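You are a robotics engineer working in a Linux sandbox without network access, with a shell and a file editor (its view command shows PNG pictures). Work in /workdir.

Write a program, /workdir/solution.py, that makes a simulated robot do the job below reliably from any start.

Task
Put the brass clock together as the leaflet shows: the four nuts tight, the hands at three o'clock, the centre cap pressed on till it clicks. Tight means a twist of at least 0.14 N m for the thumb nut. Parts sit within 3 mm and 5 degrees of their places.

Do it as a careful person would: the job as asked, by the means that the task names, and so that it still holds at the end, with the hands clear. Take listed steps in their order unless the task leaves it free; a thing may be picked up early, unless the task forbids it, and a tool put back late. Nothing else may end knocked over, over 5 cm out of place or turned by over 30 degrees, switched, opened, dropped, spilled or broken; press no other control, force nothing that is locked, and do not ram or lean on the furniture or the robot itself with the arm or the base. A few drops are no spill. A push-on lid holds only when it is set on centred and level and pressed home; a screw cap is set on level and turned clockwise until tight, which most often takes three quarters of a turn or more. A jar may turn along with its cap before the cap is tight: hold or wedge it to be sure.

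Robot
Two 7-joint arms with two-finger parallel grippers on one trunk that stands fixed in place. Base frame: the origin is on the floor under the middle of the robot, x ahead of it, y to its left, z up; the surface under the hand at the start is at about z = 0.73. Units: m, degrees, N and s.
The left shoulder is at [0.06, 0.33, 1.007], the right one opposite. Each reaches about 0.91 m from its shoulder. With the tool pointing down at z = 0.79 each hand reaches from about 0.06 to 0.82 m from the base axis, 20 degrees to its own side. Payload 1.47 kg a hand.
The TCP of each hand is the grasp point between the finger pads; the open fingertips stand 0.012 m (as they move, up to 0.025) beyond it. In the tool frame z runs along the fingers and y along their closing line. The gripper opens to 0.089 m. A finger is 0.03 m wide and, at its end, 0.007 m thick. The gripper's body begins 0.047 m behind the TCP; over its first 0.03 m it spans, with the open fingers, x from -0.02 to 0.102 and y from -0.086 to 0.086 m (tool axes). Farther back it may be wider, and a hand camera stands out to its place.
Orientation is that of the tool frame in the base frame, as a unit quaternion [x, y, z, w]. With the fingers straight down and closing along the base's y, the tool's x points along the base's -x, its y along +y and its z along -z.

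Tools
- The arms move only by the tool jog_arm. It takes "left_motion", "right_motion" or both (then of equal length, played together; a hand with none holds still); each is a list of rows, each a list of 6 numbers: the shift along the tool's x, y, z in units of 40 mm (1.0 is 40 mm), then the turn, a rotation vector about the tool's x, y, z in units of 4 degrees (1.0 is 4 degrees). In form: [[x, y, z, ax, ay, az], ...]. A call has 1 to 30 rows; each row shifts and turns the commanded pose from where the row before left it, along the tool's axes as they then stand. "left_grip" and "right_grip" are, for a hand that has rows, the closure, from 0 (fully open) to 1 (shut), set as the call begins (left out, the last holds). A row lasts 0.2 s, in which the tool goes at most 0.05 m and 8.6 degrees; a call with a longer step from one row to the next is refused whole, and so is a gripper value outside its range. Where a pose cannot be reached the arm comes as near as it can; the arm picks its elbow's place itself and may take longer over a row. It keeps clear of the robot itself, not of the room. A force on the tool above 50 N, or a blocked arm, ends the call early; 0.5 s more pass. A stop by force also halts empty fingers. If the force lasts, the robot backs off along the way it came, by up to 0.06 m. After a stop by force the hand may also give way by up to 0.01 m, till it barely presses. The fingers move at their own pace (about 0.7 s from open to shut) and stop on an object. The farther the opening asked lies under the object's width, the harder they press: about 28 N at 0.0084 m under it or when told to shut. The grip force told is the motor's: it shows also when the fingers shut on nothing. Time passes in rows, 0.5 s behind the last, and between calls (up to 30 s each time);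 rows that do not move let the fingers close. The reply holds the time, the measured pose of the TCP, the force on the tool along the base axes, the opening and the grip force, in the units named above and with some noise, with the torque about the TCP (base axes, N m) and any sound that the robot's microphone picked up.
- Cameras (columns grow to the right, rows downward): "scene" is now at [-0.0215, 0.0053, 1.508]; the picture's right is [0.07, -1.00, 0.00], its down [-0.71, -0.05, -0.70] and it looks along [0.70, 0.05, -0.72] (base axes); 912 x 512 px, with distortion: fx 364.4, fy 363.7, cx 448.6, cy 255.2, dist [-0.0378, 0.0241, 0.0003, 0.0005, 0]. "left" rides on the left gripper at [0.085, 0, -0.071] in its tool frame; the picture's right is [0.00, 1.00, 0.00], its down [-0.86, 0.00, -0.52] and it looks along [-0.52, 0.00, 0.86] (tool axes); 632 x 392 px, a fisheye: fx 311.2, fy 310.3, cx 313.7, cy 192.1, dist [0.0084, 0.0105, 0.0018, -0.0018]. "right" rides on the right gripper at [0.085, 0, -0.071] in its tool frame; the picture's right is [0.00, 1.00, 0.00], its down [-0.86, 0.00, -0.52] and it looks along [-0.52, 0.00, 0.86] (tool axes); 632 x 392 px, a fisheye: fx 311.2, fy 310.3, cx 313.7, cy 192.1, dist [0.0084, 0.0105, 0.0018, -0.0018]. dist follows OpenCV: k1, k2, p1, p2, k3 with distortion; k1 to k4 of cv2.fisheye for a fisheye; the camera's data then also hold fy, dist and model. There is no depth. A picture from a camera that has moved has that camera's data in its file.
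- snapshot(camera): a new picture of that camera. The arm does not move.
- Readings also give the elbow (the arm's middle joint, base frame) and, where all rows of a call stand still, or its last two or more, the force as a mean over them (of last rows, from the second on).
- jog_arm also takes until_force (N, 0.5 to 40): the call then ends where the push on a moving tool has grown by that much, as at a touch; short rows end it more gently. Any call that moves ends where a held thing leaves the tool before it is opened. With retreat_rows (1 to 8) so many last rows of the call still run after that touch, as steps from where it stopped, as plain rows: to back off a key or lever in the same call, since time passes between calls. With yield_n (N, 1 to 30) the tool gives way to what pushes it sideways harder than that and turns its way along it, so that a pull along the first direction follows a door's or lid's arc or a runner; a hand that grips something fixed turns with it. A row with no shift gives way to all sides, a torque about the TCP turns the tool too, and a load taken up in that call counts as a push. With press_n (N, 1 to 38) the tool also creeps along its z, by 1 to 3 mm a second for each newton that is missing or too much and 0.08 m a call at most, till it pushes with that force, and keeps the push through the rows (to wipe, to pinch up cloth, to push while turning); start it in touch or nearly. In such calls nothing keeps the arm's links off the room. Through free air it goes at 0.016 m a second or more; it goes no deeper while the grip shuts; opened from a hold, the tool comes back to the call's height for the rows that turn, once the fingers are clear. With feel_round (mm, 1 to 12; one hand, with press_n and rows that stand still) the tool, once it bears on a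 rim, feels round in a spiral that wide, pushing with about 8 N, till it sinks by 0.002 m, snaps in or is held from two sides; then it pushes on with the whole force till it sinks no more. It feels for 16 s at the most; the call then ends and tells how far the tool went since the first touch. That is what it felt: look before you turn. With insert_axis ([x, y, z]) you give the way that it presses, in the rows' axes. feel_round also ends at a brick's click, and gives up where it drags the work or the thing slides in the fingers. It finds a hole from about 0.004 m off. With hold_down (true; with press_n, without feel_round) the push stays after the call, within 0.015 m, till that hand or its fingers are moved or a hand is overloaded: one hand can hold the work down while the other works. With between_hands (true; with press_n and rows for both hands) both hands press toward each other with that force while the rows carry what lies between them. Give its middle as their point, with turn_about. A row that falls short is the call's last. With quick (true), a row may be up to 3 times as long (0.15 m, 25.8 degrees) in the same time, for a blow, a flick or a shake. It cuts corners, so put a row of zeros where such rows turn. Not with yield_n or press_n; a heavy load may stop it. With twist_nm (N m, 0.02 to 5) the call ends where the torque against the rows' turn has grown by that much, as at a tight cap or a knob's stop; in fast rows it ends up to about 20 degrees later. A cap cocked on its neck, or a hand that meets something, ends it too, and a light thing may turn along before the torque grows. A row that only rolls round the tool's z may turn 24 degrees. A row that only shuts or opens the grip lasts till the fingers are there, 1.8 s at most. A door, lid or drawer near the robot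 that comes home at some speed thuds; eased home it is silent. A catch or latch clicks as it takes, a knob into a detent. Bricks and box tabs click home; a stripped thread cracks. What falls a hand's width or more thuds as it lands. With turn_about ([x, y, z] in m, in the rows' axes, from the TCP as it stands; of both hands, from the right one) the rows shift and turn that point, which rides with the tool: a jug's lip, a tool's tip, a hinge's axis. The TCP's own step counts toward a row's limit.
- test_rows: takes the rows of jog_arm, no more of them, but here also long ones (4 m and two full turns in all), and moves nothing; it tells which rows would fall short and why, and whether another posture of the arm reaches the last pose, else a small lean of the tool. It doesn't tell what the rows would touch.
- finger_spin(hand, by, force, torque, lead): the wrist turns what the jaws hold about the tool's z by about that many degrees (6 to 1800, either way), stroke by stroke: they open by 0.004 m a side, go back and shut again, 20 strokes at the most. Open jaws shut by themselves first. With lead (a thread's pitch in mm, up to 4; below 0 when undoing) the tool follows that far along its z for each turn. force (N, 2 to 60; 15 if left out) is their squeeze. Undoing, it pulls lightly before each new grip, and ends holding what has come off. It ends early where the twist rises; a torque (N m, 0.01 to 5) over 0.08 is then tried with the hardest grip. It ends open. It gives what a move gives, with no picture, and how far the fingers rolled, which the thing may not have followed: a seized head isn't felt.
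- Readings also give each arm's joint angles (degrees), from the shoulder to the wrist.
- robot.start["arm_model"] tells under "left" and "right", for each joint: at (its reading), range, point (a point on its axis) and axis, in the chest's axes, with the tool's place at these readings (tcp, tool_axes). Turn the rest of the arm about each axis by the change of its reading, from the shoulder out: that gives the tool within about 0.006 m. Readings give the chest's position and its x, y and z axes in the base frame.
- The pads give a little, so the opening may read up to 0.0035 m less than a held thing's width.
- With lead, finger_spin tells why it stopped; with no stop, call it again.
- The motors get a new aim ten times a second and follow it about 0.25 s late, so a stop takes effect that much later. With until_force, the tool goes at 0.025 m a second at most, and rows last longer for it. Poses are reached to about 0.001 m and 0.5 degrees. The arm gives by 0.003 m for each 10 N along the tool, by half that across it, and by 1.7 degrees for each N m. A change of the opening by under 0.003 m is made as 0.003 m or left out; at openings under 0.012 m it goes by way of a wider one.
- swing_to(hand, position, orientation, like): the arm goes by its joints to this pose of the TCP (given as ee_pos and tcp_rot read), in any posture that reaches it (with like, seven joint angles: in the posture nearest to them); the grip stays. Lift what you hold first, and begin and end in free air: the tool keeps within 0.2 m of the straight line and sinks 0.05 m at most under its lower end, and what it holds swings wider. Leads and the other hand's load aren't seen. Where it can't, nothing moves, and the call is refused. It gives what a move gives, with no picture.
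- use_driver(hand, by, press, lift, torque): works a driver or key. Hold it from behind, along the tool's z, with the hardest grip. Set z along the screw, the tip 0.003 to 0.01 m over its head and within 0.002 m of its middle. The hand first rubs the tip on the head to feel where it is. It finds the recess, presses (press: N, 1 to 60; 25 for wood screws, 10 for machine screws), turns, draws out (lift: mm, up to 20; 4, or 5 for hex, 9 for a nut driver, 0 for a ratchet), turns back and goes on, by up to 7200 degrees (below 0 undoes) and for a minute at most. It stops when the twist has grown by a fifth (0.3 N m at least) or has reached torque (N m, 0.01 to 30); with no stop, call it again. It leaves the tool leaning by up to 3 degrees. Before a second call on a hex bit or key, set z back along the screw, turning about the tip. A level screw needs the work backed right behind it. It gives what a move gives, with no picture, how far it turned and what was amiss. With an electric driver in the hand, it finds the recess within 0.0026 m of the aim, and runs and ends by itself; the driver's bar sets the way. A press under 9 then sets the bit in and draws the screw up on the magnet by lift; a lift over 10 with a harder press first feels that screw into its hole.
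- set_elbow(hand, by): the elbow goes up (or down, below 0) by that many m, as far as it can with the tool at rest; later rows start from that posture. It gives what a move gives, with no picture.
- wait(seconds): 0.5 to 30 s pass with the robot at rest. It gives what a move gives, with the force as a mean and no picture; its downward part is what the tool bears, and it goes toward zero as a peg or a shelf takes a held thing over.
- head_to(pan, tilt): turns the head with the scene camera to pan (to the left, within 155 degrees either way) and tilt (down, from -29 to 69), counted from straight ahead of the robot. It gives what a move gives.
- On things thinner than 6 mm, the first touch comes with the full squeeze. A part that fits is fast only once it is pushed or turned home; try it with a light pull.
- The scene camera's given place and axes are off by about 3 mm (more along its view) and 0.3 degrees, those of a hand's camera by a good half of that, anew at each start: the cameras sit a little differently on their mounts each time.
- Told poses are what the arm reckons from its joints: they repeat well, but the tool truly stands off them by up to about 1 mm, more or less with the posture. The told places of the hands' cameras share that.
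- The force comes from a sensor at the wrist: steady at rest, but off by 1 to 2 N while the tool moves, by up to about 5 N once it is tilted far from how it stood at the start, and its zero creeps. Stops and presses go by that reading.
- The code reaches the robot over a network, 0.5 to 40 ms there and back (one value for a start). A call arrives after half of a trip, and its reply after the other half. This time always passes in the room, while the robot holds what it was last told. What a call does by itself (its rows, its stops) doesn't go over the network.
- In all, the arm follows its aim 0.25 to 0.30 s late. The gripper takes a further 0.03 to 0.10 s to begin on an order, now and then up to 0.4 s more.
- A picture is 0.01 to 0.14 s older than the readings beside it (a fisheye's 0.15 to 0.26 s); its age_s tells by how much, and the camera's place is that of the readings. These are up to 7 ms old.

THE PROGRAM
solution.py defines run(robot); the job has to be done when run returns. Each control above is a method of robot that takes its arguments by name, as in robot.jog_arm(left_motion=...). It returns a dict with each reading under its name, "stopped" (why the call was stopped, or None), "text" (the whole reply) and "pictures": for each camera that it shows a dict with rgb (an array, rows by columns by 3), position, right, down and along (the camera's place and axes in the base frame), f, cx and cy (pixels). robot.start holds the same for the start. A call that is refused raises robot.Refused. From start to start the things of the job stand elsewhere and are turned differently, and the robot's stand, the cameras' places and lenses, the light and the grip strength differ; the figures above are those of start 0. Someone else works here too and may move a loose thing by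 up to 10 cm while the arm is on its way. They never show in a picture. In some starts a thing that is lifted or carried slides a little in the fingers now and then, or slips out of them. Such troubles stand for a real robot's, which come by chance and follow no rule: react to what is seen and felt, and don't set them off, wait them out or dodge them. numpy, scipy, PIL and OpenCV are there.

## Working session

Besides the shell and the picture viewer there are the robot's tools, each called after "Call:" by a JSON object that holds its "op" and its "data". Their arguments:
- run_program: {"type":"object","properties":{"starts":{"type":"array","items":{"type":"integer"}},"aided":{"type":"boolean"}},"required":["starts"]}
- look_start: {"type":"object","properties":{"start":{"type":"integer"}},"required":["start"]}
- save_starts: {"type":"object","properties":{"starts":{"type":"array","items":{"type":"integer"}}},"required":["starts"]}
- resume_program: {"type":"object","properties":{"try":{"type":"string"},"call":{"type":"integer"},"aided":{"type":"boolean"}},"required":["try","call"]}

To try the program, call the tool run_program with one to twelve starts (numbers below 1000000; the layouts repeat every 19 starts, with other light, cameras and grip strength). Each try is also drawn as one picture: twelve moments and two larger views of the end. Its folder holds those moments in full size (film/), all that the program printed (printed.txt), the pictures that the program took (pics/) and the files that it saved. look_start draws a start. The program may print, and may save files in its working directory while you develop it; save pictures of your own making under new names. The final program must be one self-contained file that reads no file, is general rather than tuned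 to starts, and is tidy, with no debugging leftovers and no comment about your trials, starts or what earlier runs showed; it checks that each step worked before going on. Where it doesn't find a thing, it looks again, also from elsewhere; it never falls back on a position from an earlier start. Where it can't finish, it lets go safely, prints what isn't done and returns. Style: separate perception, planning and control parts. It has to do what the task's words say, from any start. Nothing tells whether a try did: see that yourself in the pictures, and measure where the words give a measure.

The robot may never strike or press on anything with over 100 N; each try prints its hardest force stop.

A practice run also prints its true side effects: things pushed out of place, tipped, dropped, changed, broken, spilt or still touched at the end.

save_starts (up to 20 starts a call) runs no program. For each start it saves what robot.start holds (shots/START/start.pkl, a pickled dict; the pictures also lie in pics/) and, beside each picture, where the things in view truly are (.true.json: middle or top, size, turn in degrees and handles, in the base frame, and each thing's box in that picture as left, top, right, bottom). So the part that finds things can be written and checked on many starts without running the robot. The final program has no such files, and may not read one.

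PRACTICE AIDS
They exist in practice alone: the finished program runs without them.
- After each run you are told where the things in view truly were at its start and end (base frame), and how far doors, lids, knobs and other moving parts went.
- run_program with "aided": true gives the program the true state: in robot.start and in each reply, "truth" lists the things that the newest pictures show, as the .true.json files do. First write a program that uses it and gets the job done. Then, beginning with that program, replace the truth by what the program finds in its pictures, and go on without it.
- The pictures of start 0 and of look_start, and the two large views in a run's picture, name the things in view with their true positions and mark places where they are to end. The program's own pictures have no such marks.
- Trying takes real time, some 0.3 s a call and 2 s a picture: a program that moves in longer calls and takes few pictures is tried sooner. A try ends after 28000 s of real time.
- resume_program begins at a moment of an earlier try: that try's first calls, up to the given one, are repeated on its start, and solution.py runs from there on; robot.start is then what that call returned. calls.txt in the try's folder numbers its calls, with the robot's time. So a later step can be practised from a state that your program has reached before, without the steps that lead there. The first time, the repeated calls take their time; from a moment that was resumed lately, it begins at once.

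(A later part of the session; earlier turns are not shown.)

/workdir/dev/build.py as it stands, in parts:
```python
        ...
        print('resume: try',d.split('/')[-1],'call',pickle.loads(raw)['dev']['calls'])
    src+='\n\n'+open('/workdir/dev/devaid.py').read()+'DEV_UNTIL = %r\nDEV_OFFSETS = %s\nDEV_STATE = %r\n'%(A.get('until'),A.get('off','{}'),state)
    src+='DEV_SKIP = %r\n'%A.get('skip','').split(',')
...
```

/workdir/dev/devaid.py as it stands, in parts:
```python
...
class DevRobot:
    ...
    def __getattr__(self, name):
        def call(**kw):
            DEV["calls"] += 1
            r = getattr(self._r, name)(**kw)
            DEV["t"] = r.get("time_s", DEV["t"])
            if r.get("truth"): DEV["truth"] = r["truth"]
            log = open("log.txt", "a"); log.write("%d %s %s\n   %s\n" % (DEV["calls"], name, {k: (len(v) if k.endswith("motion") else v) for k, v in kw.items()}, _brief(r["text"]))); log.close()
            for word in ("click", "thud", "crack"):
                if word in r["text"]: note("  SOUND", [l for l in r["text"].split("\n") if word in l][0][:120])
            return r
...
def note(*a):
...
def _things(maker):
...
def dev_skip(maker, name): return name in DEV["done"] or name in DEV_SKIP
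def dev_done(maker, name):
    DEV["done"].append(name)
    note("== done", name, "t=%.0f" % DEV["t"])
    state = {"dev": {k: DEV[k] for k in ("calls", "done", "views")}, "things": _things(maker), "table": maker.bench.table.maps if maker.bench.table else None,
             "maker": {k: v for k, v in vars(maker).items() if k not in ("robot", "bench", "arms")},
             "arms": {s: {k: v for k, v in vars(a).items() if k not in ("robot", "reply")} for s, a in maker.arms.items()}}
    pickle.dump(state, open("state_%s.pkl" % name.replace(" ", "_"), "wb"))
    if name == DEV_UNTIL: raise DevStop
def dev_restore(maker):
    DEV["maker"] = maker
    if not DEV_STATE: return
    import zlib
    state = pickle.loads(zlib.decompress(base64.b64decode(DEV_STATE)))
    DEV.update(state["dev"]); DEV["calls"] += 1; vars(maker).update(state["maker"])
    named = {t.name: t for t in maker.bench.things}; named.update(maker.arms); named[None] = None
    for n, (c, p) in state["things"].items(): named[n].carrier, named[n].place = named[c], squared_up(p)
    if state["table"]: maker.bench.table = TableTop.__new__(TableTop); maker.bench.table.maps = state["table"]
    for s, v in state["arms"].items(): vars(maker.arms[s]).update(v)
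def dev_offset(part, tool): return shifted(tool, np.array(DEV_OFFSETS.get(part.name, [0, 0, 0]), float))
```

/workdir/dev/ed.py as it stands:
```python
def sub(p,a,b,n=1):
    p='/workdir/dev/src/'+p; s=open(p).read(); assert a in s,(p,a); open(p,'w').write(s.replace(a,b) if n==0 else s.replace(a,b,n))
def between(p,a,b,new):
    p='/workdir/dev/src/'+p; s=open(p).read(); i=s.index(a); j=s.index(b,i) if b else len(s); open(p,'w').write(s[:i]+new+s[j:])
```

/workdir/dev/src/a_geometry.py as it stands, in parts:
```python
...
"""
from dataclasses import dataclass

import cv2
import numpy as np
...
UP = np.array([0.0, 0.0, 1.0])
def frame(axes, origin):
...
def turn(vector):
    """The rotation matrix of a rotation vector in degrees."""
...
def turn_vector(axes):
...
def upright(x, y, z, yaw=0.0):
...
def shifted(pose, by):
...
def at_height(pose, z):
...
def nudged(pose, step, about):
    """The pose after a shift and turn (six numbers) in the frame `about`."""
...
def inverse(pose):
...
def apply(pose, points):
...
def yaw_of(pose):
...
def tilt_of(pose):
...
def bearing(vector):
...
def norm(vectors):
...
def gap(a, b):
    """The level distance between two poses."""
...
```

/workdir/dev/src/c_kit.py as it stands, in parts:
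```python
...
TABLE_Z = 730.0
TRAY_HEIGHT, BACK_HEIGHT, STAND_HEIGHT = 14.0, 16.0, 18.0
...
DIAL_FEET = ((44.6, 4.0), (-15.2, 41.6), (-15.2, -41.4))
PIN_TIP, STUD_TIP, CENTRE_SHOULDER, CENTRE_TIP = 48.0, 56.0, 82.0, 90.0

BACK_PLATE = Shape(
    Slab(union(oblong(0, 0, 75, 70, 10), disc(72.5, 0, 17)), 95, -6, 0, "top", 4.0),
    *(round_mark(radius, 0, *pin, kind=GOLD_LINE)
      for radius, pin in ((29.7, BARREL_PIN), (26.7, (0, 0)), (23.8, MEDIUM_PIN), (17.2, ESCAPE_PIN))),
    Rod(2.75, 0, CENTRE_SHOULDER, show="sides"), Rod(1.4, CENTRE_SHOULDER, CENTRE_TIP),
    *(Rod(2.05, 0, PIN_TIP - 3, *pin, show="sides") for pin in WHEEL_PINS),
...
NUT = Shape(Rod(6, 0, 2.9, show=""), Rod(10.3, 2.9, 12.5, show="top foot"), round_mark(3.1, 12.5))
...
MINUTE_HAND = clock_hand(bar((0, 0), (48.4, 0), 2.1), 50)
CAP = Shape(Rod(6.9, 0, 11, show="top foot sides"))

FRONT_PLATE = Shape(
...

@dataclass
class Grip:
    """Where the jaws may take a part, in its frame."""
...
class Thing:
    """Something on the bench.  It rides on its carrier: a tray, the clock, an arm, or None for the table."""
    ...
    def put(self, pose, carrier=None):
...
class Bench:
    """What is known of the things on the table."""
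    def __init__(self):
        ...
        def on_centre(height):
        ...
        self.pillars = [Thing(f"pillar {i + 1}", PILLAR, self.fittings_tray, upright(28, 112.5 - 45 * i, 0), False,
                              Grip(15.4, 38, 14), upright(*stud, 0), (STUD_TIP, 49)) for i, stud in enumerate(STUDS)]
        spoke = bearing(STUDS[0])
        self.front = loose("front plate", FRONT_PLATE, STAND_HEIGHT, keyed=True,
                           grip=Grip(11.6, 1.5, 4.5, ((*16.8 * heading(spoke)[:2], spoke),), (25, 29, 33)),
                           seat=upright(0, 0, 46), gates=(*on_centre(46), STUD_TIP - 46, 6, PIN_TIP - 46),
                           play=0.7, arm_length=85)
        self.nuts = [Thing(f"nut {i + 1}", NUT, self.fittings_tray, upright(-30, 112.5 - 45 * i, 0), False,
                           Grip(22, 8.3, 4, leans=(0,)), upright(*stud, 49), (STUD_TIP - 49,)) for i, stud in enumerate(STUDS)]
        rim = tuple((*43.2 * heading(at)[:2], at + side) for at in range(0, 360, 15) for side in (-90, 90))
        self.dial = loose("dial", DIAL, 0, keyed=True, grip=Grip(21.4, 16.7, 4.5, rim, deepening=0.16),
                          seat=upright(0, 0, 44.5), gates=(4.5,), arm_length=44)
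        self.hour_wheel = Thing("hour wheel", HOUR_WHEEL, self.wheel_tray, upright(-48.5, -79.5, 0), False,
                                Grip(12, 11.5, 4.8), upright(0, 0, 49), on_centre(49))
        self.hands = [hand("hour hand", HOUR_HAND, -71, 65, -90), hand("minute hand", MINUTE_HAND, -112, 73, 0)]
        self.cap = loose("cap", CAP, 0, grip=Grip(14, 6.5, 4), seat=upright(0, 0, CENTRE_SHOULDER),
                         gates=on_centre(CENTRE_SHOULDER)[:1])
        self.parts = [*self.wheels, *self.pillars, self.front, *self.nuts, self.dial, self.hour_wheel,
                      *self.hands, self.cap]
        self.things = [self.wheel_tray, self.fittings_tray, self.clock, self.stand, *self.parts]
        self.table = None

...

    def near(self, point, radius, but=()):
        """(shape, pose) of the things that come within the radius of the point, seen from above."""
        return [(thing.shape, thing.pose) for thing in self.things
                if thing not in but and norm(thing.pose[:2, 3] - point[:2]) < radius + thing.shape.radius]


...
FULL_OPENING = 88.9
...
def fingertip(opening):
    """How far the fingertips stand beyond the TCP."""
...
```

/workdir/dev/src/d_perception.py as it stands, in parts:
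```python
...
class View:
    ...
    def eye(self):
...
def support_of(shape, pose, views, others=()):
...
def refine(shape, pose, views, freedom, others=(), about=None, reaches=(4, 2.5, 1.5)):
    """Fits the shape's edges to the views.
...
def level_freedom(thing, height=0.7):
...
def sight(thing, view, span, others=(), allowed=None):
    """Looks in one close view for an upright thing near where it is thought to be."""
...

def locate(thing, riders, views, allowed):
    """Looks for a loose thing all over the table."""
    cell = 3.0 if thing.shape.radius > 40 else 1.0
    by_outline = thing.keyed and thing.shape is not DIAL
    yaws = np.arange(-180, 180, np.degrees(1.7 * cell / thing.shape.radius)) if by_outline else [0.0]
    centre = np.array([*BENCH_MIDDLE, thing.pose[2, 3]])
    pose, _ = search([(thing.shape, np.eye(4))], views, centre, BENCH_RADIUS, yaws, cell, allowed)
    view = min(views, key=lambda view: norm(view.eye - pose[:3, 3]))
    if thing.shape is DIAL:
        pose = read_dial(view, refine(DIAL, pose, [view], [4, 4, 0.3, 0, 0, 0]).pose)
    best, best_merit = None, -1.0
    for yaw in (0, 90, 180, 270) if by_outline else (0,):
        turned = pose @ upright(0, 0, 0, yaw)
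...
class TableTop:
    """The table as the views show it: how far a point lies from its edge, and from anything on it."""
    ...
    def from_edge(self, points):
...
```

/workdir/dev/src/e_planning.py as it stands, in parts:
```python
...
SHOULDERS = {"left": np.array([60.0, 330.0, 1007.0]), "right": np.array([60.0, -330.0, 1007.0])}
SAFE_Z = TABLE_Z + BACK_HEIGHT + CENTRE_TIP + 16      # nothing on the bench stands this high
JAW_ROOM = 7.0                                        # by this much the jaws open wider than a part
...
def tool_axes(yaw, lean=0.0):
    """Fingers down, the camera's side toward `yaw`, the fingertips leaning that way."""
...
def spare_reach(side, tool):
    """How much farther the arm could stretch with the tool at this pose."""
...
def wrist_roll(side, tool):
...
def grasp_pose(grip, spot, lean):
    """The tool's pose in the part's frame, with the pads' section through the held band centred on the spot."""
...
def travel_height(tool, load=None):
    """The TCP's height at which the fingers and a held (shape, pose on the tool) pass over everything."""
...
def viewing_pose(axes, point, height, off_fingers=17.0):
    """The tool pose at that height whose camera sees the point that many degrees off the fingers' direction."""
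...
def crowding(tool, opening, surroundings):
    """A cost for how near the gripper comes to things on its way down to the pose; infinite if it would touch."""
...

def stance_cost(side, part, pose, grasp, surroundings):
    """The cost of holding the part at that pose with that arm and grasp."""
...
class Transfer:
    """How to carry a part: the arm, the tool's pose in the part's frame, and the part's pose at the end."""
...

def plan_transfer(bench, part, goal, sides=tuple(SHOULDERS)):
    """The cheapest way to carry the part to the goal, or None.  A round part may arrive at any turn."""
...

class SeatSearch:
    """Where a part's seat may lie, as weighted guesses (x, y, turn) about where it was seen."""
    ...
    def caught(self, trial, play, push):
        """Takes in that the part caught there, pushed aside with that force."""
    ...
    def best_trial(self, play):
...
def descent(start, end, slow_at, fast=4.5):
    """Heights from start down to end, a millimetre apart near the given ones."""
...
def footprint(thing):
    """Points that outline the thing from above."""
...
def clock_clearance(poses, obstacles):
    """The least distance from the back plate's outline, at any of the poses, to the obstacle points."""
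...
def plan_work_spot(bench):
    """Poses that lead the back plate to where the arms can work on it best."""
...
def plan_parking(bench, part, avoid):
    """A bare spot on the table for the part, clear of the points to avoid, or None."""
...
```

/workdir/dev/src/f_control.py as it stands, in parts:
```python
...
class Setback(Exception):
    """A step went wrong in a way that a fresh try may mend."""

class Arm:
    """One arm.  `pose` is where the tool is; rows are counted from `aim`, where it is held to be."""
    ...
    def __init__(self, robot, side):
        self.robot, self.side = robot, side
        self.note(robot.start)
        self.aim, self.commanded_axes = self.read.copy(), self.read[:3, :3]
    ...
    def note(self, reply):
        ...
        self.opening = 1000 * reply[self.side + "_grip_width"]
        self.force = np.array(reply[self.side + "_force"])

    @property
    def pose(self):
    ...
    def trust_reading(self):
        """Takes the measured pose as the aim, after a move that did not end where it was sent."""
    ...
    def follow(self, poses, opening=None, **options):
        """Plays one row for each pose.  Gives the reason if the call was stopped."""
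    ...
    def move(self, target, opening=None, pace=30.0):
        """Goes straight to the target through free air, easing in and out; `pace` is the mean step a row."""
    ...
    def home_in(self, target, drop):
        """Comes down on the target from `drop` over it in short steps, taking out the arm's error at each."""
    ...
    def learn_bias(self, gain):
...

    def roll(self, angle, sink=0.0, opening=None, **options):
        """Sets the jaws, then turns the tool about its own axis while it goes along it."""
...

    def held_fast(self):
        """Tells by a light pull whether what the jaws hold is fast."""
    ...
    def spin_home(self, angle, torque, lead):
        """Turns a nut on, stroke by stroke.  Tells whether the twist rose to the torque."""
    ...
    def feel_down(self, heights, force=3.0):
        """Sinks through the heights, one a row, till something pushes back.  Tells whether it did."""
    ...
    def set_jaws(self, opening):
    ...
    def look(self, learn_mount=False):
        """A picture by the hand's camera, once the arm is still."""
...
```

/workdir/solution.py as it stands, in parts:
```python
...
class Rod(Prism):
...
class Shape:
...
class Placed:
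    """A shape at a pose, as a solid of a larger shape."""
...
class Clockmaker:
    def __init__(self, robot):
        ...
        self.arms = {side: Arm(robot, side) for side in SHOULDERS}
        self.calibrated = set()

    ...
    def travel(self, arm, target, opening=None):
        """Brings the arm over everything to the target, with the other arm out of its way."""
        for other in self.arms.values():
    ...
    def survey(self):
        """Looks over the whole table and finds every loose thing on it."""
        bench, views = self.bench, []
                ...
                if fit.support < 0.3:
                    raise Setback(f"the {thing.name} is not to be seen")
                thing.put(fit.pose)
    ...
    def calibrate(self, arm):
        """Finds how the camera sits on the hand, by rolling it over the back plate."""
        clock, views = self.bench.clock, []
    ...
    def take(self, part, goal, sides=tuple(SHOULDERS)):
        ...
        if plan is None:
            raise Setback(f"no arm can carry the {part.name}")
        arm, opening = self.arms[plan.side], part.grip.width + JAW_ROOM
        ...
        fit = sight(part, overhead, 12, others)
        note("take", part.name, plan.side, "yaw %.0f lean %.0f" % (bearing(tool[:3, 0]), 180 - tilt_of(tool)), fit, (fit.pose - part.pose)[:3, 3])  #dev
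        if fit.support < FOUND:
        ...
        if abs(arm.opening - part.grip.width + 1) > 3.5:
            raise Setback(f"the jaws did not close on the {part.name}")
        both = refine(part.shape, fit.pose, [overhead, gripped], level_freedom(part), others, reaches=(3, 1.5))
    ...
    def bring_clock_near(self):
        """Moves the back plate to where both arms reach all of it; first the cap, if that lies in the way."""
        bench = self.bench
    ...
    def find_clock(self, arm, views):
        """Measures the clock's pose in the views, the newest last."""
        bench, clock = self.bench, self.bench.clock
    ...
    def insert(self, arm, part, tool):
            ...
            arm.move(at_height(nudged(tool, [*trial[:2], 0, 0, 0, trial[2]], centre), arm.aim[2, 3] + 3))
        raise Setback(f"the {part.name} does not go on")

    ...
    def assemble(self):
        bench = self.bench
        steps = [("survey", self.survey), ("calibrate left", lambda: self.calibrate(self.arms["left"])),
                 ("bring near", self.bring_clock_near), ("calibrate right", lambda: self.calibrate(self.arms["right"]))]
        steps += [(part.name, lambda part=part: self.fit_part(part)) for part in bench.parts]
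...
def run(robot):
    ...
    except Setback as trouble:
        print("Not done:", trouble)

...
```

```bash
cd /workdir; cp -r dev/src dev/src_016; cat > /tmp/e.py <<'E'
exec(open('/workdir/dev/ed.py').read())
# ---- kit
sub('c_kit.py','PIN_TIP, STUD_TIP, CENTRE_SHOULDER, CENTRE_TIP = 48.0, 56.0, 82.0, 90.0\n','PIN_TIP, STUD_TIP, CENTRE_SHOULDER, CENTRE_TIP = 48.0, 56.0, 82.0, 90.0\nTHREAD_LENGTH, THREAD_PITCH = 6.4, 1.0\n')
sub('c_kit.py','''seat=upright(0, 0, CENTRE_SHOULDER),
                         gates=on_centre(CENTRE_SHOULDER)[:1])''','''seat=upright(0, 0, 81), gates=on_centre(81)[:1])''')
sub('c_kit.py','(STUD_TIP - 49,)) for i','(THREAD_LENGTH + 2, THREAD_LENGTH))\n                     for i')
sub('c_kit.py','''    def near(self''','''    def surroundings(self, thing):
        """(shape, pose) of the things that may hide a piece of this one."""
        return self.near(thing.pose[:3, 3], thing.shape.radius + 40, but=[thing, thing.carrier, self.stand])

    def near(self''')
# ---- planning
between('e_planning.py','def stance_cost','@dataclass\nclass Transfer','''def stance_cost(side, tool, opening, surroundings, load=None):
    """The cost of bringing that arm's tool down to the pose."""
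    raised = at_height(tool, max(tool[2, 3], travel_height(tool, load)))
    reach, roll = min(spare_reach(side, tool), spare_reach(side, raised)), abs(wrist_roll(side, tool))
    if reach < 0 or roll > 140:
        return np.inf
    return max(0.0, 20 - reach) / 10 + roll / 30 + crowding(tool, opening, surroundings)


def plan_stance(tools, opening, surroundings):
    """The easiest (side, tool pose) among the poses, or None."""
    stances = [(side, tool) for side in SHOULDERS for tool in tools]
    costs = [stance_cost(side, tool, opening, surroundings) for side, tool in stances]
    return stances[np.argmin(costs)] if np.isfinite(min(costs)) else None


''')
between('e_planning.py','def plan_transfer','class SeatSearch','''def plan_transfer(bench, part, goal):
    """The cheapest way to carry the part to the goal, or None.  A round part may arrive at any turn."""
    def costs(side, pose, grasps):
        surroundings = bench.near(pose[:3, 3], 130, but=[part])
        return np.array([stance_cost(side, pose @ grasp, part.grip.width + JAW_ROOM, surroundings,
                                     (part.shape, inverse(grasp))) for grasp in grasps])

    best, best_cost = None, np.inf
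    for lean in part.grip.leans:
        grasps = [grasp_pose(part.grip, spot, lean) for spot in part.grip.spots]
        for side in SHOULDERS:
            if 0.6 * lean >= best_cost:
                break
            taking = costs(side, part.pose, grasps)
            setting = costs(side, goal, grasps) if np.isfinite(taking).any() else taking
            first, last = (np.argmin(taking + setting),) * 2 if part.keyed else (taking.argmin(), setting.argmin())
            cost = 0.6 * lean + taking[first] + setting[last]
            if cost < best_cost:
                best, best_cost = Transfer(side, grasps[first], goal @ grasps[last] @ inverse(grasps[first])), cost
    return best


def tool_for(part, goal):
    """The tool's pose that brings the held part to the goal.  A round part keeps its present turn."""
    return (goal if part.keyed else upright(*goal[:3, 3], yaw_of(part.pose))) @ inverse(part.place)


''')
# ---- perception
sub('d_perception.py','''def locate(thing''','''def sight_turn(part, view, others):
    """Measures the turn of a part that sits on its pin."""
    fits = [refine(part.shape, part.pose @ upright(0, 0, 0, yaw), [view], [0.4, 0.4, 0.4, 0, 0, 4], others, reaches=(3, 1.5))
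            for yaw in sorted(range(-48, 49, 4), key=abs)]
    return max(fits, key=lambda fit: round(fit.support, 1))


def sight_in_jaws(part, view, reference):
    """The pose of a held part, which may have slid or swung between the pads."""
    def fit_from(x, z, swing):
        start = nudged(expected, [x, 0, z, 0, swing, 0], pads)
        return refine(part.shape, start, [view], [1.5, 0.3, 1.5, 0.5, 3, 0.5 * part.keyed], about=pads, reaches=(3, 1.5))

    pads, expected = view.tool @ upright(0, 0, 18), view.tool @ part.place
    best = fit_from(0, 0, 0)
    if best.support < 0.8 * reference:
        for fit in (fit_from(x, z, swing) for x in (0, -4, 4) for z in (0, 3, 6, -3) for swing in (0, -8, 8)):
            best = fit if fit.support > best.support + 0.1 else best
    change = inverse(pads) @ best.pose @ inverse(expected) @ pads
    unmoved = support_of(part.shape, expected, [view])
    note("  hold", "%.2f" % best.support, "unmoved %.2f ref %.2f" % (unmoved.support, reference), best.count, change[:3, 3], turn_vector(change))  #dev
    slid = norm(change[:3, 3]) > 1.3 or norm(turn_vector(change)) * min(part.shape.radius + part.shape.top, 90) > 120
    return best if slid and best.support > unmoved.support + 0.1 else unmoved


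def locate(thing''')
# ---- control
sub('f_control.py','''class Arm:''','''class Missing(Setback):
    """A thing is not where it was thought to be."""

    def __init__(self, thing):
        super().__init__(f"the {thing.name} is not where it was")
        self.thing = thing


class Arm:''')
sub('f_control.py','''        self.robot, self.side = robot, side
''','''        self.robot, self.side, self.clicks = robot, side, 0
''')
sub('f_control.py','''        self.force = np.array(reply[self.side + "_force"])
''','''        self.force = np.array(reply[self.side + "_force"])
        self.clicks += bool(re.search(r"heard:.*(snap|click)", reply["text"]))
''')
sub('a_geometry.py','from dataclasses','import re\nfrom dataclasses')
between('f_control.py','    def roll(self','    def held_fast','''    def roll(self, angle, **options):
        """Turns the tool clockwise about its own axis.  Gives the reason if it was stopped."""
        start, count = self.aim, int(abs(angle) / 23) + 1
        stopped = self.follow([start @ upright(0, 0, 0, angle * step / count) for step in range(1, count + 1)], **options)
        if "press_n" in options:
            self.aim = at_height(self.aim, self.read[2, 3])
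        return stopped

    def push(self, force):
        """Presses along the tool's axis with that force for a moment, and comes back."""
        start = self.aim
        self.follow([start] * 14, press_n=force)
        note("    push", force, (self.read - start)[:3, 3], self.force, self.reply["stopped"])  #dev
        self.rest()
        note("    after", (self.read - start)[:3, 3], self.force)  #dev
        self.aim = at_height(start, self.read[2, 3] - 0.7 * max(0.0, self.force[2]))
        self.follow([at_height(start, z) for z in np.linspace(self.aim[2, 3], start[2, 3], 5)[1:]])
        note("    back", (self.read - start)[:3, 3], self.force)  #dev

''')
E
python /tmp/e.py
cat > dev/src/g_job.py <<'E'
# =============================================================================
# The job
# =============================================================================

SURVEY_SPOTS = {"left": ([560, 80, 970], [550, 300, 970]), "right": ([560, -250, 970],)}
RESTING_SPOTS = {"left": [500, 360, 960], "right": [500, -360, 960]}
FOUND = 0.45                      # the least support at which a thing counts as seen from close by
GLIMPSED = 0.3                    # and from afar
NUT_TORQUE = 0.2                  # N m
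TRIES = 5


class Clockmaker:
    def __init__(self, robot):
        self.robot, self.bench = robot, Bench()
        self.arms = {side: Arm(robot, side) for side in SHOULDERS}
        self.calibrated, self.hold_support = set(), 0.0

    # ---- getting about ----

    def held_by(self, arm):
        return next(iter(self.bench.riders(arm)), None)

    def load_of(self, arm):
        part = self.held_by(arm)
        return part and (part.shape, part.place)

    def rise(self, arm):
        height = travel_height(arm.aim, self.load_of(arm))
        if arm.aim[2, 3] < height - 2:
            arm.move(at_height(arm.aim, height), pace=15.0)

    def withdraw(self, arm):
        resting = frame(tool_axes(0), RESTING_SPOTS[arm.side])
        self.rise(arm)
        arm.move(resting)
        arm.swing(resting)

    def travel(self, arm, target, opening=None):
        """Brings the arm over everything to the target, with the other arm out of its way."""
        for other in self.arms.values():
            if other is not arm and abs(other.aim[1, 3]) < 300 + 50 * (other.aim[0, 3] > 560):
                self.withdraw(other)
        self.rise(arm)
        arm.move(target, opening, pace=20.0 if self.load_of(arm) else 30.0)

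    def look_at(self, arm, axes, point, opening=None, off_fingers=17.0):
        height = travel_height(frame(axes, 0), self.load_of(arm))
        self.travel(arm, viewing_pose(axes, point, height, off_fingers), opening)
        return arm.look()

    # ---- finding things ----

    def overview(self):
        """Pictures that together show the whole table."""
        views = []
        for side, spots in SURVEY_SPOTS.items():
            arm = self.arms[side]
            if side in self.calibrated:
                self.travel(arm, frame(tool_axes(0), spots[0]), None if self.held_by(arm) else FULL_OPENING)
            for number, spot in enumerate(spots):
                (arm.move if number else arm.swing)(frame(tool_axes(0, 42), spot))
                views.append(arm.look(learn_mount=side not in self.calibrated))
        return views

    def clear_of(self, things):
        """A test for points on the table that none of the things covers."""
        covered = cKDTree(np.concatenate([np.zeros((1, 2))] + [footprint(thing) for thing in things]))

        def allowed(points):
            free = self.bench.table.from_edge(points) > 4
            free[free] = covered.query(points[free][:, :2], distance_upper_bound=8)[0] > 7
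            return free
        return allowed

    def survey(self):
        """Looks over the whole table and finds every loose thing on it."""
        bench, views, found = self.bench, self.overview(), []
        bench.table = TableTop(views)
        for thing in bench.riders(None):
            if thing is not bench.stand:
                fit = locate(thing, bench.riders(thing), views, self.clear_of(found))
                note("survey", thing.name, fit)  #dev
                if fit.support < GLIMPSED:
                    raise Setback(f"the {thing.name} is not to be seen")
                thing.put(fit.pose)
                found += [thing, *bench.riders(thing)]
            if thing is bench.front:
                bench.stand.put(thing.pose)
                found.append(bench.stand)

    def find(self, thing):
        """Looks all over the table for a thing that is not where it was, and first for what it stood on."""
        bench, views = self.bench, self.overview()
        for sought in [thing.carrier, thing] if thing.carrier else [thing]:
            riders = bench.riders(sought)
            rest = [other for other in bench.things if other is not sought and other not in riders
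                    and not (sought is bench.front and other is bench.stand)]
            probe = Thing(sought.name, sought.shape, None, sought.pose if sought.carrier is None else at_height(sought.pose, TABLE_Z), sought.keyed)
            fit = locate(probe, riders, views, self.clear_of(rest))
            note("find", sought.name, fit, "was", sought.pose)  #dev
            if fit.support > GLIMPSED and (sought is thing or gap(fit.pose, sought.pose) > 6):
                return sought.put(fit.pose)

    def calibrate(self, arm):
        """Finds how the camera sits on the hand, by rolling it over the back plate."""
        clock, views = self.bench.clock, []
        for lean in (0, 6, 12, 18, 24, 30):
            axes = tool_axes(bearing(clock.pose[:3, 3] - SHOULDERS[arm.side]), lean)
            tool = frame(axes, clock.pose[:3, 3] + axes[:, 2] * (SAFE_Z + 30 - clock.pose[2, 3]) / axes[2, 2])
            if spare_reach(arm.side, tool) > 5:
                break
        for roll in (0, 120, 0, -120):
            self.travel(arm, tool @ upright(0, 0, 0, roll), FULL_OPENING)
            if roll or not views:
                views.append(arm.look(learn_mount=True))
        for view in views:
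            view.tool = view.told @ inverse(arm.mount)
        seen = sight(clock, views[0], 15)
        fix, fit = calibrate(views, BACK_PLATE, at_height(seen.pose, TABLE_Z + BACK_HEIGHT))
        supports = [support_of(BACK_PLATE, fit.pose, [view]).support for view in views]
        note("calibrated", arm.side, fix[:3, 3], turn_vector(fix), fit, np.array(supports))  #dev
        if min(supports) < FOUND:
            raise Missing(clock)
        arm.fix = fix
        clock.put(fit.pose)
        self.calibrated.add(arm.side)

    def find_clock(self, arm, views):
        """Measures the clock's pose in the views, the newest last."""
        bench, clock = self.bench, self.bench.clock
        marks = [part for part in (bench.front, bench.dial) if part.carrier is clock]
        others = [(thing.shape, thing.pose) for thing in bench.riders(clock) if thing not in marks]
        whole = Thing("clock", Shape(Placed(BACK_PLATE, np.eye(4)), *(Placed(part.shape, part.place) for part in marks)),
                      None, clock.pose, True)
        for view in views:
            view.load = self.load_of(arm)
        fit = sight(whole, views[-1], 10, others)
        if len(views) > 1 and gap(fit.pose, clock.pose) < 2:
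            fit = refine(whole.shape, at_height(fit.pose, TABLE_Z + BACK_HEIGHT), views, level_freedom(clock, 0.4), others, reaches=(1.5,))
            fit = refine(whole.shape, fit.pose, views[-1:], [1, 1, 0, 0, 0, 1], others, reaches=(1.5,))
        note("  clock", fit, (fit.pose - clock.pose)[:3, 3])  #dev
        if fit.support < FOUND:
            raise Missing(clock)
        clock.put(upright(*fit.pose[:2, 3], TABLE_Z + BACK_HEIGHT, yaw_of(fit.pose)))

    # ---- taking and setting down ----

    def reach_down(self, arm, tool, opening, top):
        """Brings the open jaws down to the tool pose, round a thing whose top is at that height."""
        arm.move(at_height(tool, arm.aim[2, 3]), opening)
        clear = max(top, tool[2, 3] - 20) + travel_height(tool) - SAFE_Z + 3
        arm.home_in(at_height(tool, clear), min(10.0, arm.aim[2, 3] - clear))
        if arm.feel_down(descent(clear, tool[2, 3], [tool[2, 3]], 2.5)) and arm.pose[2, 3] > tool[2, 3] + 1.5:
            raise Setback("the fingers met something on their way down")

    def take(self, part, goal):
        """Picks the part up so that it can be carried to the goal.  Gives the part's final pose."""
        bench, resting = self.bench, part.pose[2, 3]
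        plan = plan_transfer(bench, part, goal)
        if plan is None:
            raise Setback(f"no arm can carry the {part.name}")
        arm, opening, others = self.arms[plan.side], part.grip.width + JAW_ROOM, bench.surroundings(part)
        tool = part.pose @ plan.grasp
        overhead = self.look_at(arm, tool[:3, :3], apply(part.pose, [0, 0, part.shape.top / 2]), opening + 20,
                                17.0 + part.shape.radius / 8)
        fit = sight(part, overhead, 12, others)
        note("take", part.name, plan.side, "yaw %.0f lean %.0f" % (bearing(tool[:3, 0]), 180 - tilt_of(tool)), fit, (fit.pose - part.pose)[:3, 3])  #dev
        if fit.support < FOUND:
            raise Missing(part)
        part.put(at_height(fit.pose, resting), part.carrier)
        tool = part.pose @ plan.grasp
        self.reach_down(arm, tool, opening, resting + part.shape.top)
        arm.set_jaws(0)
        gripped = arm.look()
        fit = sight(part, gripped, 6, others)
        fit = refine(part.shape, at_height(fit.pose, (fit.pose[2, 3] + resting) / 2), [gripped], [1, 1, 0, 0, 0, part.keyed], others, reaches=(1.5,))
        note("  gripped", "w %.1f" % arm.opening, "off", apply(inverse(tool), arm.pose[:3, 3]), "F", arm.force, fit, "moved", (fit.pose - part.pose)[:3, 3])  #dev
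        if abs(arm.opening - part.grip.width + 1) > 3.5 or fit.support < GLIMPSED:
            raise Setback(f"the jaws did not close on the {part.name}")
        arm.aim = arm.pose
        part.put(fit.pose, arm)
        self.hold_support = fit.support
        note("  in hand", apply(part.place, [0, 0, part.grip.height]), "plan", apply(inverse(plan.grasp), [0, 0, part.grip.height]))  #dev
        return plan.goal

    def check_hold(self, part, view):
        """Follows a part that has slid in the jaws."""
        arm = part.carrier
        fit = sight_in_jaws(part, view, self.hold_support)
        part.put(arm.pose @ inverse(view.tool) @ fit.pose, arm)

    def let_go(self, arm, part, pose, carrier):
        part.put(pose, carrier)
        if arm.opening < part.grip.width + 4:
            arm.set_jaws(part.grip.width + JAW_ROOM)
        arm.move(shifted(arm.aim, (part.grip.depth + part.shape.top - part.grip.height + 8) * UP), pace=8.0)
        self.rise(arm)

    def set_on_table(self, part, goal):
        arm, tool = part.carrier, tool_for(part, goal)
        arm.move(shifted(tool, min(8.0, arm.aim[2, 3] - tool[2, 3]) * UP), pace=15.0)
        arm.feel_down(np.arange(arm.aim[2, 3] - 1, tool[2, 3] - 6, -1.0))
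        self.let_go(arm, part, upright(*part.pose[:2, 3], goal[2, 3], yaw_of(part.pose)), None)

    def put_aside(self, part, avoid):
        """Carries the part to a bare spot on the table, clear of the points to avoid."""
        spot = plan_parking(self.bench, part, avoid)
        note("park", spot)  #dev
        if spot is None:
            raise Setback(f"there is no room for the {part.name}")
        if not isinstance(part.carrier, Arm):
            spot = self.take(part, spot)
        arm = part.carrier
        self.rise(arm)
        self.travel(arm, at_height(spot @ inverse(part.place), arm.aim[2, 3]))
        self.set_on_table(part, spot)

    def bring_clock_near(self):
        """Moves the back plate to where both arms reach all of it; first the cap, if that lies in the way."""
        bench, clock = self.bench, self.bench.clock
        way = plan_work_spot(bench)
        note("way", *way)  #dev
        if not way:
            return
        poses = [pose for a, b in zip([clock.pose] + way, way) for pose in between(a, b)]
        if bench.cap.carrier is not None or clock_clearance(poses, footprint(bench.cap)) < 22:
            self.put_aside(bench.cap, np.concatenate([apply(pose, BACK_PLATE.cloud)[::5, :2] for pose in poses]))
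        self.take(clock, way[-1])
        for pose in [clock.pose] + way:
            clock.carrier.move(shifted(pose, 4 * UP) @ inverse(clock.place), pace=10.0)
        self.set_on_table(clock, way[-1])

    # ---- fitting ----

    def carry_to_seat(self, part):
        """Brings the held part to just over its pin.  Gives the tool's pose with the part on its seat."""
        arm, clock = part.carrier, self.bench.clock
        if arm.aim[2, 3] < SAFE_Z:
            arm.move(shifted(arm.aim, 30 * UP), pace=6.0)
        goal = clock.pose @ part.seat
        views = [self.look_at(arm, (goal @ inverse(part.place))[:3, :3], apply(goal, [0, 0, part.gates[0] / 2]))]
        for _ in range(2):
            self.check_hold(part, views[-1])
            self.find_clock(arm, views)
            tool = tool_for(part, clock.pose @ part.seat)
            if len(views) == 1:
                arm.move(at_height(tool, arm.aim[2, 3]), pace=15.0)
                arm.move(shifted(tool, min(part.gates[0] + 12, arm.aim[2, 3] - tool[2, 3]) * UP), pace=10.0)
                views.append(arm.look())
        return tool

    def touches(self, part, tool, force=3.0):
        """Lowers the held part on its pin, and again a little aside each time; yields the height left to go."""
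        arm, floor, centre = part.carrier, tool[2, 3], upright(*(tool @ part.place)[:3, 3])
        slow = [floor + gate for gate in part.gates] + [floor]
        search, trial = SeatSearch(part.arm_length), np.zeros(3)
        arm.home_in(shifted(tool, (part.gates[0] + 2.5) * UP), 7.0)
        for _ in range(16):
            before = (arm.pose - tool)[:3, 3]  #dev
            touched = arm.feel_down(descent(arm.aim[2, 3], floor - force, slow), force)
            push, astray = arm.force[:2], (arm.pose - arm.aim)[:2, 3]
            note("  insert", trial, "from", before, "to", (arm.pose - tool)[:3, 3], touched, "F", arm.force)  #dev
            if arm.opening < part.grip.width - 5:
                raise Setback(f"the {part.name} has left the jaws")
            yield arm.pose[2, 3] - floor
            search.caught(trial + [*astray, 0], part.play, push)
            if norm(push) < 1.0:
                arm.learn_bias(0.4)
            trial = search.best_trial(part.play)
            arm.move(at_height(nudged(tool, [*trial[:2], 0, 0, 0, trial[2]], centre), arm.aim[2, 3] + 3))
        raise Setback(f"the {part.name} does not go on")

    def start_thread(self, arm):
        """Turns a nut back on its stud, then forward under a light push.  Tells whether the thread has taken."""
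        back = 160 - wrist_roll(arm.side, arm.aim)
        arm.roll(-back)
        start = arm.aim
        jammed = arm.roll(320, twist_nm=0.1, press_n=4)
        fast = not jammed and arm.held_fast()
        note("  thread", jammed, fast, (arm.pose - start)[:3, 3], arm.force)  #dev
        if not fast:
            arm.roll(wrist_roll(arm.side, arm.aim) - 160)
            arm.move(shifted(arm.aim, 2 * UP))
            arm.roll(back)
        return fast

    def put_on(self, part):
        """Takes the part and sets it on its seat; a nut is started on its thread, and the jaws stay on it."""
        bench, clock = self.bench, self.bench.clock
        if not isinstance(part.carrier, Arm):
            part.seat = inverse(clock.pose) @ self.take(part, clock.pose @ part.seat)
        arm, tool = part.carrier, self.carry_to_seat(part)
        if part in bench.nuts:
            for number, left in enumerate(self.touches(part, tool)):
                if (left < THREAD_LENGTH + 1 or number % 3 == 2) and self.start_thread(arm):
                    return part.put(clock.pose @ part.seat, clock)
        force, slack = (8.0, 5.0) if part is bench.cap else (3.0, 1.5)
        next(left for left in self.touches(part, tool, force) if left < slack)
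        self.let_go(arm, part, clock.pose @ part.seat, clock)
        self.check_seat(arm, part)

    def check_seat(self, arm, part):
        bench, view = self.bench, arm.look()
        self.find_clock(arm, [view])
        others = [(thing.shape, thing.pose) for thing in bench.riders(bench.clock) if thing is not part]
        fit = refine(part.shape, part.pose, [view], [0.3, 0.3, 3, 0, 0, 4 * part.keyed], others)
        note("  seated", fit.support, fit.count, inverse(part.pose) @ fit.pose)  #dev

    def work_at(self, part, tools, opening):
        """Chooses among tool poses in the clock's frame and looks there.  Gives the arm, its view and the pose."""
        bench, clock = self.bench, self.bench.clock
        stance = plan_stance([clock.pose @ tool for tool in tools], opening, bench.near(part.pose[:3, 3], 130, but=[part]))
        if stance is None:
            raise Setback(f"no arm reaches the {part.name}")
        arm, tool = self.arms[stance[0]], inverse(clock.pose) @ stance[1]
        view = self.look_at(arm, stance[1][:3, :3], part.pose[:3, 3], opening + 20)
        self.find_clock(arm, [view])
        return arm, view, clock.pose @ tool

    def tighten(self, nut):
        opening = nut.grip.width + JAW_ROOM
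        arm = min(self.arms.values(), key=lambda arm: norm((arm.pose - nut.pose)[:3, 3]))
        if norm((arm.pose - nut.pose)[:3, 3]) > 50:
            arm, _, tool = self.work_at(nut, [nut.place @ grasp_pose(nut.grip, spot, 0) for spot in nut.grip.spots], opening)
            self.reach_down(arm, shifted(tool, 2 * UP), opening, nut.pose[2, 3] + NUT.top + THREAD_LENGTH)
        for _ in range(3):
            tight = arm.spin_home(1080, NUT_TORQUE, THREAD_PITCH)
            note("  spin", tight, arm.pose[:3, 3] - nut.pose[:3, 3], arm.force, arm.reply["text"].split("\n")[-3:])  #dev
            if tight:
                break
        self.let_go(arm, nut, nut.pose, nut.carrier)
        self.check_seat(arm, nut)
        if not tight:
            raise Setback(f"{nut.name} does not come tight")

    def press_cap(self):
        """Presses on the cap's top with the shut fingertips, harder each time, till it clicks."""
        cap = self.bench.cap
        tools = [cap.place @ frame(tool_axes(yaw), (CAP_HEIGHT + fingertip(0)) * UP) for yaw in range(-180, 180, 15)]
        arm, _, tool = self.work_at(cap, tools, 0)
        arm.move(at_height(tool, arm.aim[2, 3]), 0)
        arm.home_in(shifted(tool, 6 * UP), 7.0)
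        touched = arm.feel_down(np.arange(tool[2, 3] + 5, tool[2, 3] - 8, -1.0))
        note("  cap top", touched, (arm.pose - tool)[:3, 3])  #dev
        if not touched:
            raise Setback("the cap is not on its pin")
        for force in (15, 25, 32, 38):
            arm.push(force)
            if self.clicks() > self.clicks_before_cap:
                break
        arm.move(shifted(arm.aim, 20 * UP), pace=8.0)
        if self.clicks() == self.clicks_before_cap:
            raise Setback("the cap did not click")

    def clicks(self):
        return sum(arm.clicks for arm in self.arms.values())

    def put_on_cap(self):
        self.clicks_before_cap = self.clicks()
        self.put_on(self.bench.cap)

    def set_hands(self):
        """Looks at the hands, and leads one that is off by its blade till both show three o'clock."""
        bench, clock = self.bench, self.bench.clock
        for _ in range(5):
            arm, view, _ = self.work_at(bench.hands[0], [frame(tool_axes(-45), [0, 0, 150])], FULL_OPENING - 20)
            for hand in bench.hands:
                fit = sight_turn(hand, view, [(thing.shape, thing.pose) for thing in bench.riders(clock) if thing is not hand])
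                note("  hand", hand.name, fit.support, fit.count, inverse(clock.pose @ hand.seat) @ fit.pose)  #dev
                if fit.support < FOUND:
                    raise Setback(f"the {hand.name} is not to be seen")
                hand.place = upright(*hand.seat[:3, 3], yaw_of(inverse(clock.pose) @ fit.pose))
            astray = [hand for hand in bench.hands if abs(yaw_of(inverse(hand.seat) @ hand.place)) > 2.2]
            if not astray:
                return
            self.lead_hand(astray[0])
        raise Setback("the hands do not stay at three o'clock")

    def lead_hand(self, hand):
        clock, width = self.bench.clock, BLADE_WIDTHS[hand.name]
        straddles = [frame(tool_axes(yaw), [33, 0, fingertip(width) - 0.5]) for yaw in (0, 180)]
        arm, _, tool = self.work_at(hand, [hand.place @ straddle for straddle in straddles], 20)
        self.reach_down(arm, tool, 20, hand.pose[2, 3] + 2)
        arm.set_jaws(width + 1.2)
        swing = yaw_of(inverse(hand.place) @ hand.seat)
        swing += np.sign(swing) * 0.8
        arm.follow([nudged(tool, [0, 0, 0, 0, 0, share * swing], clock.pose) for share in np.linspace(0, 1, int(abs(swing) / 2) + 3)], until_force=4.0)
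        note("  led", swing, arm.opening, arm.force, arm.reply["stopped"])  #dev
        arm.set_jaws(width + 8)
        hand.place = hand.seat
        self.rise(arm)

    # ---- the whole ----

    def recover(self, trouble):
        """Frees the hands of what they should not hold, lifts them clear, and looks for what is missing."""
        bench, missing = self.bench, getattr(trouble, "thing", None)
        for arm in self.arms.values():
            arm.rest()
            arm.trust_reading()
            part = self.held_by(arm)
            if part is not None and arm.opening < part.grip.width - 4:
                note("LOST", part.name, part.pose)  #dev
                part.put(upright(*part.pose[:2, 3], TABLE_Z + BACK_HEIGHT * (part is bench.clock), yaw_of(part.pose)))
                missing = part
                arm.look()  #dev
            elif part is bench.clock:
                self.set_on_table(part, upright(*part.pose[:2, 3], TABLE_Z + BACK_HEIGHT, yaw_of(part.pose)))
            if self.held_by(arm) is None and arm.aim[2, 3] < SAFE_Z + 20:
                arm.set_jaws(min(arm.opening + JAW_ROOM, FULL_OPENING))
            self.rise(arm)
        if missing is not None:
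            self.find(missing)

    def attempt(self, step):
        """Does the step, mending what goes wrong.  Tells whether it was done."""
        trouble = None
        for _ in range(TRIES):
            try:
                if trouble is not None:
                    self.recover(trouble)
                step()
                return True
            except (Setback, self.robot.Refused) as error:
                trouble = error
                print("Setback:", error)
                note("SETBACK", error)  #dev
        return False

    def steps(self):
        bench = self.bench
        yield "survey", self.survey
        yield "calibrate left", partial(self.calibrate, self.arms["left"])
        yield "bring near", self.bring_clock_near
        yield "calibrate right", partial(self.calibrate, self.arms["right"])
        for part in bench.parts[:-1]:
            yield part.name, partial(self.put_on, part)
            if part in bench.nuts:
                yield f"tighten {part.name}", partial(self.tighten, part)
        yield "set hands", self.set_hands
        yield "cap", self.put_on_cap
        yield "press cap", self.press_cap
        yield "check hands", self.set_hands

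    def clear_away(self):
        """Sets down whatever is still held and takes both hands away from the clock."""
        for arm in self.arms.values():
            part = self.held_by(arm)
            if part is not None:
                self.put_aside(part, footprint(self.bench.clock))
        for arm in self.arms.values():
            self.withdraw(arm)

    def assemble(self):
        """Gives the names of the steps that are left undone."""
        steps = list(self.steps())
        while steps:
            name, step = steps[0]
            if dev_skip(self, name):  #dev
                steps.pop(0)  #dev
                continue  #dev
            if not self.attempt(step):
                note("GAVE UP", name)  #dev
                print("GAVE UP", name)  #dev
                if name != "survey" and self.attempt(lambda: (self.recover(None), self.clear_away())):  #dev
                    steps.pop(0)  #dev
                    continue  #dev
                break
            steps.pop(0)
            dev_done(self, name)  #dev
        self.attempt(self.clear_away)
        return [name for name, _ in steps]


def run(robot):
    robot = DevRobot(robot)  #dev
    maker = Clockmaker(robot)
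    dev_restore(maker)  #dev
    undone = dev_guard(maker.assemble)  #dev
    if False:  #dev
        undone = maker.assemble()
    print("Not done: " + ", ".join(undone) if undone else "The clock is together.")
E
cat > /tmp/e.py <<'E'
exec(open('/workdir/dev/ed.py').read())
sub('a_geometry.py','from dataclasses import dataclass\n','from dataclasses import dataclass\nfrom functools import partial\n')
sub('c_kit.py','''CAP = Shape(Rod(6.9, 0, 11, show="top foot sides"))
''','''BLADE_WIDTHS = {"hour hand": 9.7, "minute hand": 2.1}
CAP = Shape(Rod(6.9, 0, 11, show="top foot sides"))
CAP_HEIGHT = 13.0
''')
sub('g_job.py','''    undone = dev_guard(maker.assemble)  #dev
    if False:  #dev
        undone = maker.assemble()
''','''    maker.assemble = partial(dev_guard, maker.assemble)  #dev
    undone = maker.assemble()
''')
s=open('/workdir/dev/devaid.py').read()
s=s.replace('''for word in ("click", "thud", "crack"):''','''for word in ("heard",):''')
s+='''def dev_guard(f):
    try: return f()
    except DevStop: return ["stopped"]
    except Exception:
        import traceback; note("CRASH", traceback.format_exc()); raise
'''
s=s.replace('for s, v in state["arms"].items(): vars(maker.arms[s]).update(v)','for s, v in state["arms"].items(): vars(maker.arms[s]).update(v)\n    for n, p in state.get("seats", {}).items(): named[n].seat = p')
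s=s.replace('''"things": _things(maker), "table"''','''"things": _things(maker), "seats": {t.name: t.seat for t in maker.bench.things}, "table"''')
open('/workdir/dev/devaid.py','w').write(s)
E
python /tmp/e.py; python dev/build.py "from=16:minute hand" "skip=nut 3,nut 4,tighten nut 1,tighten nut 2,tighten nut 3,tighten nut 4"; python -m pyflakes solution.py 2>/dev/null | head
```

```text
resume: try 016_start0 call 698
```

```bash
cd /workdir; cat > dev/x3.py <<'E'
_steps = Clockmaker.steps
def _more(self):
    yield from _steps(self)
    def off(a):
        for h, d in zip(self.bench.hands, a): h.seat = h.seat @ upright(0, 0, 0, d)
        self.set_hands()
    yield "off", lambda: off((12, -9))
    yield "back", lambda: off((-12, 9))
Clockmaker.steps = _more
E
python dev/build.py "from=16:minute hand" "skip=nut 3,nut 4,tighten nut 1,tighten nut 2,tighten nut 3,tighten nut 4" extra=dev/x3.py
```

```text
resume: try 016_start0 call 698
```

Call:
{"op": "resume_program", "data": {"try": "016_start0", "call": 698, "aided": true}}

```text
start 0: the program crashed; ended at 1198 s after 6 calls; force stops 0; side effects: none; picture: runs/017_start0/film.png
truly, at the start (base frame, m): clock back plate middle [0.798, 0.038, 0.783], turned -108.0 degrees; spring barrel middle [0.72, 0.416, 0.767], turned -77.0 degrees; escape wheel middle [0.65, 0.308, 0.767], turned -77.0 degrees; clock anchor middle [0.63, 0.392, 0.767], turned -77.0 degrees; large clock wheel middle [0.741, 0.324, 0.767], turned -77.0 degrees; medium clock wheel middle [0.761, 0.241, 0.767], turned -77.0 degrees; hour wheel middle [0.668, 0.23, 0.752], turned -77.0 degrees; clock pillar middle [0.651, -0.107, 0.767], turned -95.0 degrees; clock pillar middle [0.647, -0.152, 0.767], turned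 -95.0 degrees; clock pillar middle [0.644, -0.196, 0.767], turned -95.0 degrees; clock pillar middle [0.64, -0.241, 0.767], turned -95.0 degrees; hour hand middle [0.616, -0.288, 0.748], turned -95.0 degrees; minute hand middle [0.62, -0.33, 0.748], turned -95.0 degrees; clock front plate middle [0.798, -0.14, 0.752], turned -90.0 degrees; clock dial middle [0.824, -0.324, 0.739], turned -110.0 degrees; thumb nut middle [0.593, -0.102, 0.75], turned -95.0 degrees
truly, at the end (base frame, m): clock back plate middle [0.615, 0.02, 0.783], turned -91.0 degrees; spring barrel middle [0.576, 0.039, 0.769], turned -122.0 degrees; escape wheel middle [0.641, 0.01, 0.769], turned -85.0 degrees; clock anchor middle [0.65, 0.039, 0.769], turned -104.0 degrees; large clock wheel middle [0.607, 0.02, 0.769], turned -102.0 degrees; medium clock wheel middle [0.619, -0.01, 0.769], turned -116.0 degrees; hour wheel middle [0.608, 0.02, 0.803], turned -25.0 degrees; clock pillar middle [0.67, 0.078, 0.769], turned -85.0 degrees; clock pillar middle [0.668, -0.039, 0.769], turned -84.0 degrees; clock pillar middle [0.546, 0.08, 0.769], turned -69.0 degrees; clock pillar middle [0.544, -0.036, 0.769], turned -84.0 degrees; hour hand middle [0.607, 0.006, 0.815], turned 179.0 degrees; minute hand middle [0.628, 0.02, 0.823], turned -91.0 degrees; clock front plate middle [0.615, 0.021, 0.796], turned -91.0 degrees; clock dial middle [0.607, 0.021, 0.8], turned -91.0 degrees; thumb nut middle [0.67, 0.077, 0.801], turned 86.0 degrees
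Traceback (most recent call last):
  File "solution.py", line 1735, in run
    undone = maker.assemble()
  File "solution.py", line 1801, in dev_guard
    try: return f()
                ~^^
  File "solution.py", line 1725, in assemble
    dev_done(self, name)  #dev
    ~~~~~~~~^^^^^^^^^^^^
  File "solution.py", line 1786, in dev_done
    pickle.dump(state, open("state_%s.pkl" % name.replace(" ", "_"), "wb"))
    ~~~~~~~~~~~^^^^^^^^^^^^^^^^^^^^^^^^^^^^^^^^^^^^^^^^^^^^^^^^^^^^^^^^^^^^
_pickle.PicklingError: Can't pickle <function dev_guard at 0x7fecefeecc20>: import of module '<run_path>' failed
```

```bash
cd /workdir; sed -i 's/if k not in ("robot", "bench", "arms")/if k not in ("robot", "bench", "arms", "assemble")/' dev/devaid.py; cat runs/017*/notes.txt; cat > /tmp/a.py <<'E'
exec(open('/workdir/dev/lib.py').read())
last=None
for run in (8,10,11,12,15,16):
    for f in sorted(glob.glob('/workdir/runs/%03d_*/v*.pkl'%run)):
        d=pickle.load(open(f,'rb')); t={x['name']:x for x in d['truth'] or []}
        if 'clock anchor' in t and 'clock back plate' in t:
            s=(t['clock anchor']['yaw'],t['clock back plate']['yaw'])
            if s!=last: print(run,f[-8:],d['call'],s,t['clock anchor']['centre'],t['clock anchor'].get('tilt')); last=s
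print(t['clock back plate'])
E
python /tmp/a.py; grep -A8 "take anchor" runs/008*/notes.txt | cut -c1-200; python dev/build.py "from=16:minute hand" "skip=nut 3,nut 4,tighten nut 1,tighten nut 2,tighten nut 3,tighten nut 4" extra=dev/x3.py
```

```text
c704 v115   clock (606.69 20.20 745.49 yaw -1.64) s0.69 n656 [-0.09 -0.89 -0.51]
c704 v115   hand hour hand 0.94 54 (0.06 0.48 -0.09 yaw 0.51)
c704 v115   hand minute hand 0.62 120 (0.15 -0.66 -0.21 yaw -0.13)
c704 v115 == done set hands t=1198
c704 v115 CRASH Traceback (most recent call last):
  File "solution.py", line 1801, in dev_guard
    try: return f()
                ~^^
  File "solution.py", line 1725, in assemble
    dev_done(self, name)  #dev
    ~~~~~~~~^^^^^^^^^^^^
  File "solution.py", line 1786, in dev_done
    pickle.dump(state, open("state_%s.pkl" % name.replace(" ", "_"), "wb"))
    ~~~~~~~~~~~^^^^^^^^^^^^^^^^^^^^^^^^^^^^^^^^^^^^^^^^^^^^^^^^^^^^^^^^^^^^
_pickle.PicklingError: Can't pickle <function dev_guard at 0x7fecefeecc20>: import of module '<run_path>' failed

8 v000.pkl 3 (-77.0, -108.0) [0.63, 0.392, 0.767] 0
8 v010.pkl 64 (-77.0, -91.0) [0.63, 0.392, 0.767] 0
8 v014.pkl 85 (-72.0, -91.0) [0.63, 0.392, 0.767] 0
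8 v015.pkl 90 (-104.0, -91.0) [0.631, 0.052, 0.874] 0
{'name': 'clock back plate', 'centre': [0.615, 0.02, 0.783], 'size': [0.14, 0.165, 0.106], 'yaw': -91.0, 'tilt': 0, 'foot_top_z': [0.73, 0.836]}
c76 v13 take anchor left yaw -2 lean 0 (629.64 394.68 743.90 yaw -77.82) s0.94 n173 [-0.69 2.37 -0.09]
c85 v14   gripped w 9.2 off [-0.79 0.35 -0.34] F [-0.70 -0.40 0.00]
c85 v14   both (629.62 394.67 744.11 yaw -77.57) s0.75 n267 last (629.19 394.53 744.11 yaw -76.38) s0.58 n90 in hand [0.32 -0.20 15.44] plan [0.00 0.00 15.31]
c90 v15   hold 0.73 91 [-0.12 -0.05 -0.10] [0.51 -0.77 -0.41] w 9.2
c90 v15   clock (606.88 19.38 745.56 yaw -1.84) s0.88 n673 [-0.23 -0.34 -0.44]
c94 v16   hold 0.72 90 [0.03 -0.03 -0.22] [0.43 -0.75 -0.35] w 9.2
c94 v16   clock both (606.82 19.55 745.36 yaw -1.78) s0.91 n1278
c94 v16   clock (606.82 19.60 745.36 yaw -1.78) s0.93 n605 [-0.07 0.22 -0.19]
c99 v16   insert [0.00 0.00] from [0.00 0.10 49.60] to [0.40 0.80 0.50] True F [0.10 0.00 0.30]
resume: try 016_start0 call 698
```

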